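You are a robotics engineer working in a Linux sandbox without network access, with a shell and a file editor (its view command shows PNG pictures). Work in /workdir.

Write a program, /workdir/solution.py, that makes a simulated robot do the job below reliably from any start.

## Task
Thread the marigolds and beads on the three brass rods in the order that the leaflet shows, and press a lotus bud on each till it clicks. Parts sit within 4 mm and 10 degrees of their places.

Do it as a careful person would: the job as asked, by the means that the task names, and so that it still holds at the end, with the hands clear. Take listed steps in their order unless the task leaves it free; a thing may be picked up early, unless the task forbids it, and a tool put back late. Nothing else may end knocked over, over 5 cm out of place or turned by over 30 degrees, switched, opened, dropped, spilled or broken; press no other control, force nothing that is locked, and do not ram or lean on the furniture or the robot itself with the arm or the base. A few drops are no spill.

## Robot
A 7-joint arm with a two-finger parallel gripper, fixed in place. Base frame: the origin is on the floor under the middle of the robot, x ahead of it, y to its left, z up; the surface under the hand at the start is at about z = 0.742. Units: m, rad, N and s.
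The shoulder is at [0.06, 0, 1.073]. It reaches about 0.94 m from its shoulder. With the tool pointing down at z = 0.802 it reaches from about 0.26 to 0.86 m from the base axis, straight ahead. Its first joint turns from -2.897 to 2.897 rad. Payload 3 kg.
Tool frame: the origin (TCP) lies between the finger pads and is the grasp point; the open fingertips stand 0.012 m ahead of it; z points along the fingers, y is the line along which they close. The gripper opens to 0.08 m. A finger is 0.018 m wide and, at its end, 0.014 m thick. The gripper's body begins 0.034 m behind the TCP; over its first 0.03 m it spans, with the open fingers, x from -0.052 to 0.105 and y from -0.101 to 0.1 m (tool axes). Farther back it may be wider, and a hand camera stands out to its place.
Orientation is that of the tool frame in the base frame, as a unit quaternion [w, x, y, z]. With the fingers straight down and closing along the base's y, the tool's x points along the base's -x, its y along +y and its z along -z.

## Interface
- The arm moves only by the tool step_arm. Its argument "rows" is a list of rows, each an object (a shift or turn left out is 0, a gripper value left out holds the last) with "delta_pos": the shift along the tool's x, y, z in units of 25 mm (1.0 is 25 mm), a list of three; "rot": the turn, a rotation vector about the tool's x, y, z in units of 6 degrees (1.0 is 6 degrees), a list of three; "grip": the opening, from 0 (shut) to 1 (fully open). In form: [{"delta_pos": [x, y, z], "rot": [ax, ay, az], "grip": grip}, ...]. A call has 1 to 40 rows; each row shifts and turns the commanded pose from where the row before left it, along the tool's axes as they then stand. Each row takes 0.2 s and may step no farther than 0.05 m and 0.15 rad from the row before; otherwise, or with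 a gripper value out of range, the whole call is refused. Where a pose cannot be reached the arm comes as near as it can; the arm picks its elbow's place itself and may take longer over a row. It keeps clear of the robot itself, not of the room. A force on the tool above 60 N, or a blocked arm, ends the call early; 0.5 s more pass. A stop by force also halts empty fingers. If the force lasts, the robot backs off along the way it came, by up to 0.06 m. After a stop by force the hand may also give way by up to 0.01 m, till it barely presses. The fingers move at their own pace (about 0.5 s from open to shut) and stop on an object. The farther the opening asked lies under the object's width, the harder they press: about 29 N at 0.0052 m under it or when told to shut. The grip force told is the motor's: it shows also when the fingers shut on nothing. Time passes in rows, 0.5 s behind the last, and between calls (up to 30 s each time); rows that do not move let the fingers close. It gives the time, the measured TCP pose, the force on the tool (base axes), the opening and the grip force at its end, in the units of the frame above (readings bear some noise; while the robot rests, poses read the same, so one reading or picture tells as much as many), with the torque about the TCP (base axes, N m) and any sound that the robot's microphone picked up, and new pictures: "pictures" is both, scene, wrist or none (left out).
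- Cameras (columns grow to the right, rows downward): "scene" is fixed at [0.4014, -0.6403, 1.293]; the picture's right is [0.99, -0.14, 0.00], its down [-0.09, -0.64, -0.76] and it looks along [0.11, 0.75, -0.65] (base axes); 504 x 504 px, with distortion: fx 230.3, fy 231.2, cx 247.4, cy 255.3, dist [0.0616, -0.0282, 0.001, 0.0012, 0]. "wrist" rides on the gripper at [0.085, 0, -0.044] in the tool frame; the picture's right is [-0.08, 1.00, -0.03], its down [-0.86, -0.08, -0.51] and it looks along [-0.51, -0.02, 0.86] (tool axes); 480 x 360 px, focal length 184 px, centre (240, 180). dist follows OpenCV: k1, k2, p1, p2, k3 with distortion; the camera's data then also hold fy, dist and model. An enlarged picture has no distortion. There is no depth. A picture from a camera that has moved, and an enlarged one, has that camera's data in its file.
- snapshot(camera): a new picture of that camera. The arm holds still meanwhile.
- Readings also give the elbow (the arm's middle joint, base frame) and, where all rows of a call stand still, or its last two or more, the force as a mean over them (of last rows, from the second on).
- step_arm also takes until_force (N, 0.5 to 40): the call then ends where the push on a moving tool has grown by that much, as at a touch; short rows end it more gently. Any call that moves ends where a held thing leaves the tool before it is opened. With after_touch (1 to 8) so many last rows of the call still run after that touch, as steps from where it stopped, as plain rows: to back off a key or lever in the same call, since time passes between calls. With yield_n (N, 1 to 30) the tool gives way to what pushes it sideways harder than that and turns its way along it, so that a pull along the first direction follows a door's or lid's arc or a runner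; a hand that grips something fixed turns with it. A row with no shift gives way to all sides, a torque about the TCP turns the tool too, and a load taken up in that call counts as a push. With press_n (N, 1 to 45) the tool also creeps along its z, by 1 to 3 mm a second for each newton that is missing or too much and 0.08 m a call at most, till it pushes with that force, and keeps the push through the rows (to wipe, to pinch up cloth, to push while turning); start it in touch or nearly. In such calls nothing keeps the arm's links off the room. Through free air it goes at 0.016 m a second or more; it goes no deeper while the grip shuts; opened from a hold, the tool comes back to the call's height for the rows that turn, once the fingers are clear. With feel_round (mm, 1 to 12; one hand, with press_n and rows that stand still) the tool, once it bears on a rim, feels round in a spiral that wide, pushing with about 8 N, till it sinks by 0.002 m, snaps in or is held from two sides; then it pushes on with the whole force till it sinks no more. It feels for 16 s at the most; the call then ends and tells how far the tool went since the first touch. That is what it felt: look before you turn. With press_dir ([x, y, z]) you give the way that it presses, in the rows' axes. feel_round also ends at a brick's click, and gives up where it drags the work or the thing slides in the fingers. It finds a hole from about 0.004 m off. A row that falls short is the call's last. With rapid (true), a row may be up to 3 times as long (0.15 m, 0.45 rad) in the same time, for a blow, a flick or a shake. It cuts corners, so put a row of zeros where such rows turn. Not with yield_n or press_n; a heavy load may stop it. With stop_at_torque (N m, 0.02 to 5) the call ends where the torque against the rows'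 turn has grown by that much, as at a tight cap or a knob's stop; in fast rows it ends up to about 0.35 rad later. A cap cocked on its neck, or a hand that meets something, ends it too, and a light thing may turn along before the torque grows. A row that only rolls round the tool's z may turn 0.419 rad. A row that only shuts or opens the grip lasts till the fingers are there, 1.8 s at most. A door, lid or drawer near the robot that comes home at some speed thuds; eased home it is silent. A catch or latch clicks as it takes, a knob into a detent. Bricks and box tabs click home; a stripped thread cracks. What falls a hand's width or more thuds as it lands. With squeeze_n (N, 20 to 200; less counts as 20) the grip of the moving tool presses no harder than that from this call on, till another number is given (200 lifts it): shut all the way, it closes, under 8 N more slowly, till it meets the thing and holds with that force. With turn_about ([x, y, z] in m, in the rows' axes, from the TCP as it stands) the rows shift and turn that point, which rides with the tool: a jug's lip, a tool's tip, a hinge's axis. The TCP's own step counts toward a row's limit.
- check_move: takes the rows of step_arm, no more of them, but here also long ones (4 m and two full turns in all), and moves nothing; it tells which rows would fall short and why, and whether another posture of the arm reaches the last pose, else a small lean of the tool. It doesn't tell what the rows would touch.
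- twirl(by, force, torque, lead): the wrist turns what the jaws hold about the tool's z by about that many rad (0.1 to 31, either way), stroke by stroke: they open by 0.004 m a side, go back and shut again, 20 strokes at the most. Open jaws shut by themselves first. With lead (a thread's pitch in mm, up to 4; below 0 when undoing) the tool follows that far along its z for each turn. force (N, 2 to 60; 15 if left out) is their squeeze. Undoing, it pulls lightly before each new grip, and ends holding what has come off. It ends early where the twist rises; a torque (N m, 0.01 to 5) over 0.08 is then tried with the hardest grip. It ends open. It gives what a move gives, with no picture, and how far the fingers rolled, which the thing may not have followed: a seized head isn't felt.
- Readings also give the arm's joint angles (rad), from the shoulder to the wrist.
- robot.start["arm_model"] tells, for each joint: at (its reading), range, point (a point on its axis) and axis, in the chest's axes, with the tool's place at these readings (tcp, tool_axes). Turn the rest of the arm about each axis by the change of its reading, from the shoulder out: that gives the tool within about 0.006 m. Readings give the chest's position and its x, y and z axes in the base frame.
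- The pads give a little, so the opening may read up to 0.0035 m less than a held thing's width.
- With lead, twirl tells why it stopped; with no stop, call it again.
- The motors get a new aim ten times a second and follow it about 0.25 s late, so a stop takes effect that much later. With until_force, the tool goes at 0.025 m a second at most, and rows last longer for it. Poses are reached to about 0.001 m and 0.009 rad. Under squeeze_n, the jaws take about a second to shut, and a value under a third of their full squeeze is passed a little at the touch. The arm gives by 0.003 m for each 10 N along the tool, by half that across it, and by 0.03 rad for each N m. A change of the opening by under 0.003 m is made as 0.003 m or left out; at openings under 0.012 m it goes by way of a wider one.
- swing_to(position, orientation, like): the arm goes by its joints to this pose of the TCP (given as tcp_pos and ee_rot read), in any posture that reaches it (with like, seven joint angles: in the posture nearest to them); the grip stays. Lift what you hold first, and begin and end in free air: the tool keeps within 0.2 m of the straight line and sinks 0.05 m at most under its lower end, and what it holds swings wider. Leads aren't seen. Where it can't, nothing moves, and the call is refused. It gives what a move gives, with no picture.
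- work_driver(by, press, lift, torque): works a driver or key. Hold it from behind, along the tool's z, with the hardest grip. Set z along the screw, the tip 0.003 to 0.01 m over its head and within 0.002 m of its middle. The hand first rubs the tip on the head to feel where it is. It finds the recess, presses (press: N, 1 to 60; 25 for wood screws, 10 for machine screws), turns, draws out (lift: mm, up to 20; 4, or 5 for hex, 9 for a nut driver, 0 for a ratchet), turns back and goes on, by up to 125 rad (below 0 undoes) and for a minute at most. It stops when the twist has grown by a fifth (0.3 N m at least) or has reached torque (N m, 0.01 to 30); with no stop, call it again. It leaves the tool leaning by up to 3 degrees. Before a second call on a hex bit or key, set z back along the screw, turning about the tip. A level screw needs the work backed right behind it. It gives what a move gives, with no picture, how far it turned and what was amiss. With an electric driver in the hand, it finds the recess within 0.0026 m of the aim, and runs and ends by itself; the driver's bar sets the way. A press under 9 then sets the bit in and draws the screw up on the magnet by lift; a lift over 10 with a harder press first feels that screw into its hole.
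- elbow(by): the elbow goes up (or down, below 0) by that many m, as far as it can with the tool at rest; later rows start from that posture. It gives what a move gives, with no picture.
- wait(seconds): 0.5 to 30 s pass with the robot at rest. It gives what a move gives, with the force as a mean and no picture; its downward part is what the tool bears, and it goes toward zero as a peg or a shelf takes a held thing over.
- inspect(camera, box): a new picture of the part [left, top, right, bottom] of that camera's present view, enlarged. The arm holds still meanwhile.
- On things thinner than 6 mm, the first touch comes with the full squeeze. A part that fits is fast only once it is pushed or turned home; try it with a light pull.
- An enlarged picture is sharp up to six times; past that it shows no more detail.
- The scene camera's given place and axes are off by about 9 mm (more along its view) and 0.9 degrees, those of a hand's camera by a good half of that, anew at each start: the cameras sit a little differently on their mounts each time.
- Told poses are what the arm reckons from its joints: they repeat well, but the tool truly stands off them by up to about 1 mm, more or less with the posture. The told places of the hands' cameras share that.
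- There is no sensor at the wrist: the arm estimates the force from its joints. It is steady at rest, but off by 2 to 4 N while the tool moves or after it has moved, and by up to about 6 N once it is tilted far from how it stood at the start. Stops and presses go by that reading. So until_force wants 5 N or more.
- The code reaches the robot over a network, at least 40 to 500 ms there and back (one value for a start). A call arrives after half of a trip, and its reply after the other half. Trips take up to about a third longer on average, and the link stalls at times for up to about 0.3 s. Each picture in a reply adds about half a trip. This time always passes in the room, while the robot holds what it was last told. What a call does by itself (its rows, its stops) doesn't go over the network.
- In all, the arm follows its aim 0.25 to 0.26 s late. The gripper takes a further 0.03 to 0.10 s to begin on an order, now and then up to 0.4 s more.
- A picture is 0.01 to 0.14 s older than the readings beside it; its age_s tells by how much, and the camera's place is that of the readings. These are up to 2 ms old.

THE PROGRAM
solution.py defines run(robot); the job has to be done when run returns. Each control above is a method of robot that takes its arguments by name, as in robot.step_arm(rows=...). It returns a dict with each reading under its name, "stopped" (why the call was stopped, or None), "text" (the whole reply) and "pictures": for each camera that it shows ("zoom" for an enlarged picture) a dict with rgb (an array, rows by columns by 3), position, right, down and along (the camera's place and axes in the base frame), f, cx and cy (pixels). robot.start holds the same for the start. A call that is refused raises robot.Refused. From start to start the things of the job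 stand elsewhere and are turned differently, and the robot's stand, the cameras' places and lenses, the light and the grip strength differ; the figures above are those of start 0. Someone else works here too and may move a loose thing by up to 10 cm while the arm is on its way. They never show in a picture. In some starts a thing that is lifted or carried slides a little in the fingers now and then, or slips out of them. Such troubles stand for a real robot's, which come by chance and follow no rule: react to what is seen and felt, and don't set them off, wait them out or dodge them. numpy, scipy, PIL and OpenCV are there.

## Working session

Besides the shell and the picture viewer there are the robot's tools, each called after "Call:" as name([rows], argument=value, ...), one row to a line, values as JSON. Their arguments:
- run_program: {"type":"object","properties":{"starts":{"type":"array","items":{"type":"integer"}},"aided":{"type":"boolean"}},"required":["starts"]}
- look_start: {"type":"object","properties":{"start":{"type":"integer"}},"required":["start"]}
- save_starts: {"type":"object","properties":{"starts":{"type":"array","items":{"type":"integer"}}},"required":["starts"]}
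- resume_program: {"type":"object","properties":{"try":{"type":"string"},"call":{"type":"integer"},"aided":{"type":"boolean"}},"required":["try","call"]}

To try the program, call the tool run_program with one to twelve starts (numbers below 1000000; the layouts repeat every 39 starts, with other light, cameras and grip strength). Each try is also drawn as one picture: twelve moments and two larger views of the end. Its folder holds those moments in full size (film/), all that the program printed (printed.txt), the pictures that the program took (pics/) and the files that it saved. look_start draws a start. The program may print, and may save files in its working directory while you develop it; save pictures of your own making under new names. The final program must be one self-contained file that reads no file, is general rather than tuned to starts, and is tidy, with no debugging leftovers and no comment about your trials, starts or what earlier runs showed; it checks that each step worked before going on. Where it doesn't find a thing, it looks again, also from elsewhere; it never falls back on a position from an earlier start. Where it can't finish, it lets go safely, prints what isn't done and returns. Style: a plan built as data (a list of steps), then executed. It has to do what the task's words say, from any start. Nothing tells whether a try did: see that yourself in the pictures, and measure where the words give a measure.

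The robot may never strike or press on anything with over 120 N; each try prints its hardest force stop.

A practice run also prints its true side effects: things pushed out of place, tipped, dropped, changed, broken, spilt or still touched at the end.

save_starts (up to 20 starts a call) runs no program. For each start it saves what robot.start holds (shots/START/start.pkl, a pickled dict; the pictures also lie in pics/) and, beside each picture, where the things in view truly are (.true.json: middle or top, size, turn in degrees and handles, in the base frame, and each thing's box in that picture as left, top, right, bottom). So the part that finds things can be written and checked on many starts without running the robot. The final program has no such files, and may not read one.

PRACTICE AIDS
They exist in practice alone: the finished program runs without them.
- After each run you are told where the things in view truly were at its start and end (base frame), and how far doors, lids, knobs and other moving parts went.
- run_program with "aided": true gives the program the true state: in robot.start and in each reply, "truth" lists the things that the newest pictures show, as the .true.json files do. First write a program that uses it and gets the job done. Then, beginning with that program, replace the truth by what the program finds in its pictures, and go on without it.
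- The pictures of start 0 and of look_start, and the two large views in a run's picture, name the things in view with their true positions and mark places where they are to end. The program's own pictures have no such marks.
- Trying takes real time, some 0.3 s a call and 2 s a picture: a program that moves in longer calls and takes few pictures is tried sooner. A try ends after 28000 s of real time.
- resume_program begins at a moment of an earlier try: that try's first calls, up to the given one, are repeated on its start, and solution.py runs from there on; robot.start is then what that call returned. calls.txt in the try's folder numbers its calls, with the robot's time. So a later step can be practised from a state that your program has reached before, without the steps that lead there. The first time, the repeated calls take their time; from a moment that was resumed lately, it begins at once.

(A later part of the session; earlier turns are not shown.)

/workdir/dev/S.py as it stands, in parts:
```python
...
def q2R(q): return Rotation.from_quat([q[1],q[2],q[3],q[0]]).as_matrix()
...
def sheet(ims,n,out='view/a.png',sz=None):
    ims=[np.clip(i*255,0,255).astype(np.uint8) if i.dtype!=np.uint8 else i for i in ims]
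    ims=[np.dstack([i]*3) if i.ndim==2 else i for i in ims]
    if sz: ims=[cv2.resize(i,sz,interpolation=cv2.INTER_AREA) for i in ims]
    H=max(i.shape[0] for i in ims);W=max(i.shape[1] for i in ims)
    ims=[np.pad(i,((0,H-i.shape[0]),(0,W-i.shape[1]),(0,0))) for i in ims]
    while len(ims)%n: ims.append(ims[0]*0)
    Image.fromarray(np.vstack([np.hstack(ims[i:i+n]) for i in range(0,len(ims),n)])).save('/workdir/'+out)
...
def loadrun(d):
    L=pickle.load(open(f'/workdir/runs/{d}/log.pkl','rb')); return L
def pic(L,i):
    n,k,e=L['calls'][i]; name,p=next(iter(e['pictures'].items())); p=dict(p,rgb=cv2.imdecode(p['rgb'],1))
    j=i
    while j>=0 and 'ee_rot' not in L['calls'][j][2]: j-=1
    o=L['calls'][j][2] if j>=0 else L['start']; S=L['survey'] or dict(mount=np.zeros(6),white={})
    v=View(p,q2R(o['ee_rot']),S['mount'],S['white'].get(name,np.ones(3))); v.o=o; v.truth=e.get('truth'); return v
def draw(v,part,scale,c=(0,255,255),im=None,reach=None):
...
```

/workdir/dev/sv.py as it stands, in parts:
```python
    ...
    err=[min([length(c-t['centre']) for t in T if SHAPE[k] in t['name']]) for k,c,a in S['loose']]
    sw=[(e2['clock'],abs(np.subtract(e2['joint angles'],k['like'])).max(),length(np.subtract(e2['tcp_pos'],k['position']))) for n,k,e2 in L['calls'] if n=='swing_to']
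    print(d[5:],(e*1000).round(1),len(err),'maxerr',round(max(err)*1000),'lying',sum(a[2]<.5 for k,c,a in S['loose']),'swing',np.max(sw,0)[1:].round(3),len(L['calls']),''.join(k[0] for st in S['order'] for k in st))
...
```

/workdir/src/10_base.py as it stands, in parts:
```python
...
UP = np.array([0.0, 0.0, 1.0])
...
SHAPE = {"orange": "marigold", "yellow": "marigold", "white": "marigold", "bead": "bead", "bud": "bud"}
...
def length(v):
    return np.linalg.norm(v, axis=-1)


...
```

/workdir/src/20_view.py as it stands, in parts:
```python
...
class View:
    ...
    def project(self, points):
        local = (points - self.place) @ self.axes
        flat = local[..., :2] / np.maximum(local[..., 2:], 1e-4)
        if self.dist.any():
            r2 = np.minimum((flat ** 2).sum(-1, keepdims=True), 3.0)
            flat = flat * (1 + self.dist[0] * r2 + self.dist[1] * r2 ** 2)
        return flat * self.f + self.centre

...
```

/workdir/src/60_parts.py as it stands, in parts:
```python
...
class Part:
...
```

View /workdir/runs/013_start7/film.png

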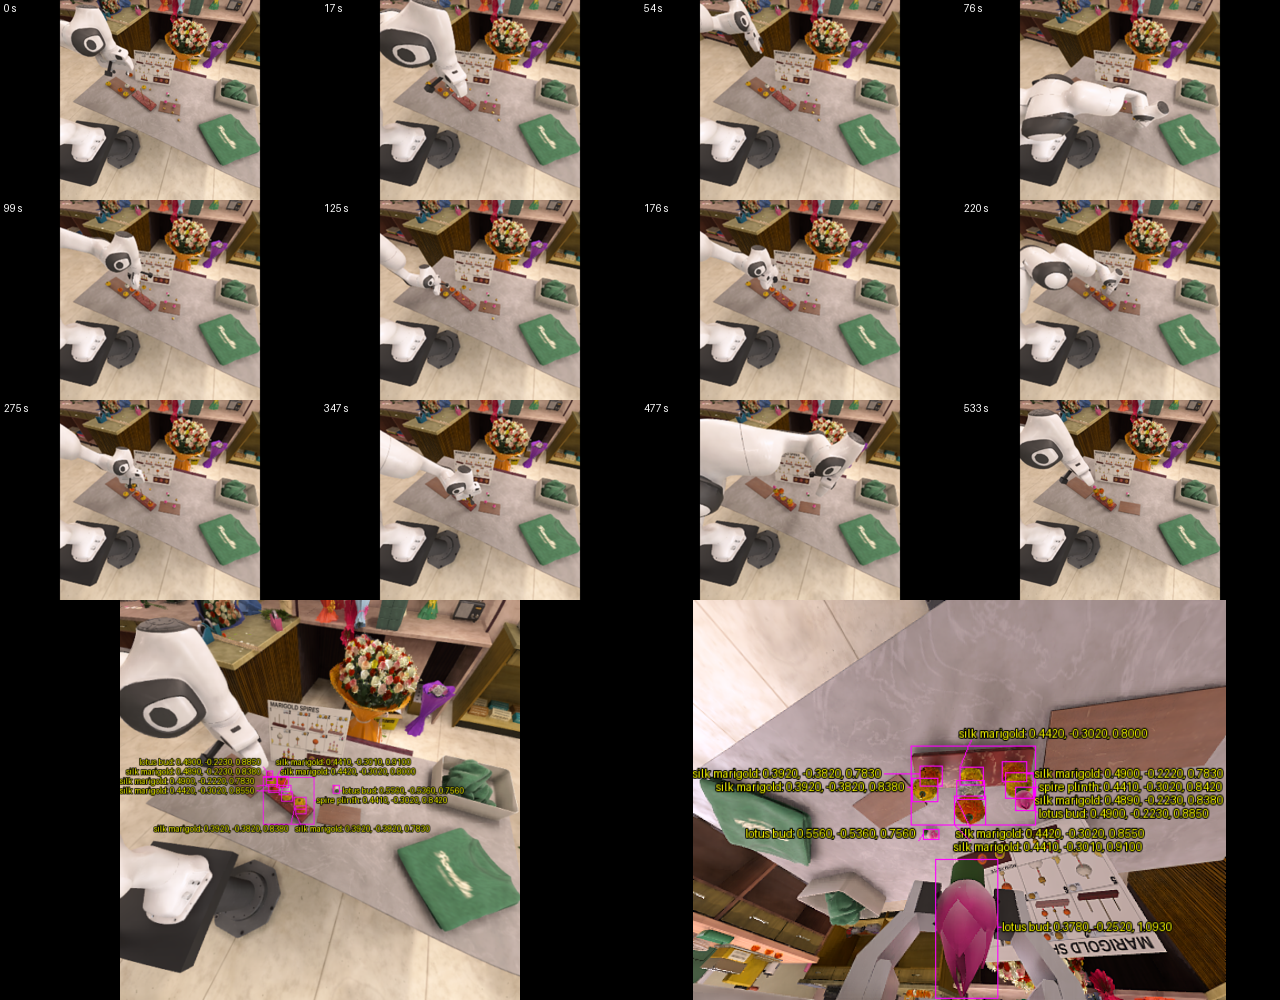

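```bash
cd /workdir && cat > dev/v.py <<'E'
from S import *
# usage: v.py run call[:kind]...
L=loadrun(sys.argv[1]); s=L['survey']['plinth'][4] if L['survey'] else 1; ims=[]
for a in sys.argv[2:]:
    i,*k=a.split(':'); v=pic(L,int(i)-1); im=v.raw.copy()
    if k:
        c=[t for t in v.truth if SHAPE[k[0]] in t['name']]
        t=min(c,key=lambda t:length(v.project(np.array(t['centre']))-v.size/2)); im=draw(v,Part(k[0],np.array(t['centre']),UP),s,reach=.002)
    im=cv2.resize(im,(400,300),interpolation=cv2.INTER_AREA); cv2.putText(im,i,(5,20),0,.7,(0,255,255),2); ims.append(im)
sheet(ims,min(len(ims),4 if len(ims)>9 or len(ims) in(4,7,8) else 3))
E
python dev/v.py 013_start7 77 183:bead 64:orange 122:orange 299:white 98:bead 323:bead 371:bud 393 380:bud 107:orange 114:orange
```

```text
(no output)
```

View /workdir/view/a.png

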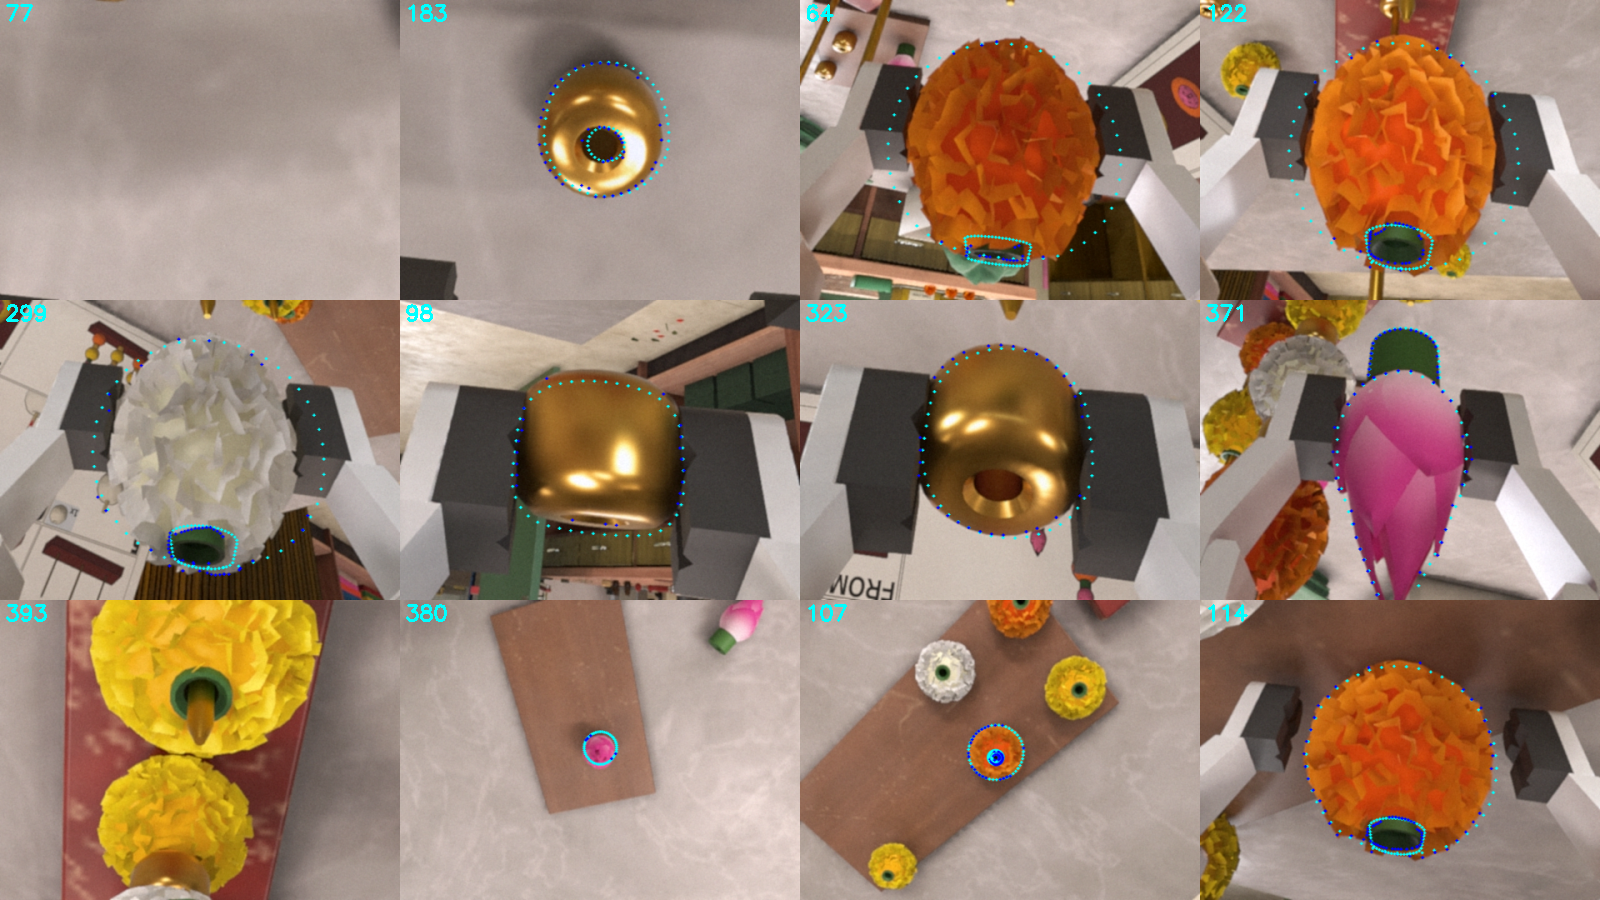

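```bash
cd /workdir && cat > dev/u6.py <<'E'
from S import *
L=loadrun('013_start7'); C=L['calls']; cam=None; out={}
for i,(n,k,e) in enumerate(C):
    if e['pictures'] and 'scene' not in e['pictures'] and 'ee_rot' in C[i-1][2]:
        p=next(iter(e['pictures'].values())); o=C[i-1][2]
        c=(p['position']-o['tcp_pos'])@q2R(o['ee_rot']); out.setdefault(C[i-1][0],[]).append(c)
m=np.median(sum(out.values(),[]),0)
for n,c in out.items(): d=length(np.array(c)-m)*1000; print(n,len(d),np.median(d).round(2),d.max().round(2))
print([k for k in C[63][2]], C[63][2]['pictures']['zoom'].keys())
for a,b in((56,64),(87,98),(114,122),(138,146),(162,170),(195,203),(219,227),(243,251),(267,275),(291,299),(315,323),(339,347),(363,371)):
    r=[]
    for i in(a,b):
        v=pic(L,i-1); t=min(v.truth,key=lambda t:length(np.subtract(t['centre'],v.o['tcp_pos']))); r.append(np.subtract(t['centre'],v.o['tcp_pos'])@q2R(v.o['ee_rot'])*1000)
    print(t['name'],r[0].round(1),(r[1]-r[0]).round(1))
E
python dev/u6.py
```

```text
swing_to 32 0.4 0.98
step_arm 72 0.33 1.02
['stopped', '2.84 times; it has an f, cx and cy of its own', 'truth', 'pictures'] dict_keys(['position', 'right', 'down', 'along', 'f', 'cx', 'cy', 'age_s', 'rgb'])
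silk marigold [ 1.9 -0.3 -2.7] [-0.3  0.1  1.3]
gilt bead [-0.   1.2  7.3] [-0.  -1.5 -0.4]
silk marigold [ 0.3 -0.5 -0.5] [-0.6  0.7  1.1]
gilt bead [-2.3  2.   9.2] [ 0.  -2.8  0.3]
silk marigold [ 2.5  1.  -2.1] [ 0.4 -0.8  1. ]
gilt bead [2.4 0.9 6. ] [-2.  -0.3  0.2]
silk marigold [-0.8  0.9 -1. ] [1.3 0.5 1. ]
gilt bead [ 1.7 -0.7  5.3] [1.2 0.8 0.5]
silk marigold [ 2.   0.5 -1.7] [-0.  -0.   0.9]
silk marigold [-1.4  0.1 -2. ] [1.2 0.7 1.7]
gilt bead [-0.5  0.1  5.5] [0.6 0.8 2.4]
silk marigold [ 3.4  0.  -2.3] [-0.7 -0.1  1.1]
lotus bud [ 0.9  1.  -1.4] [-0.4 -1.1  1.5]
```

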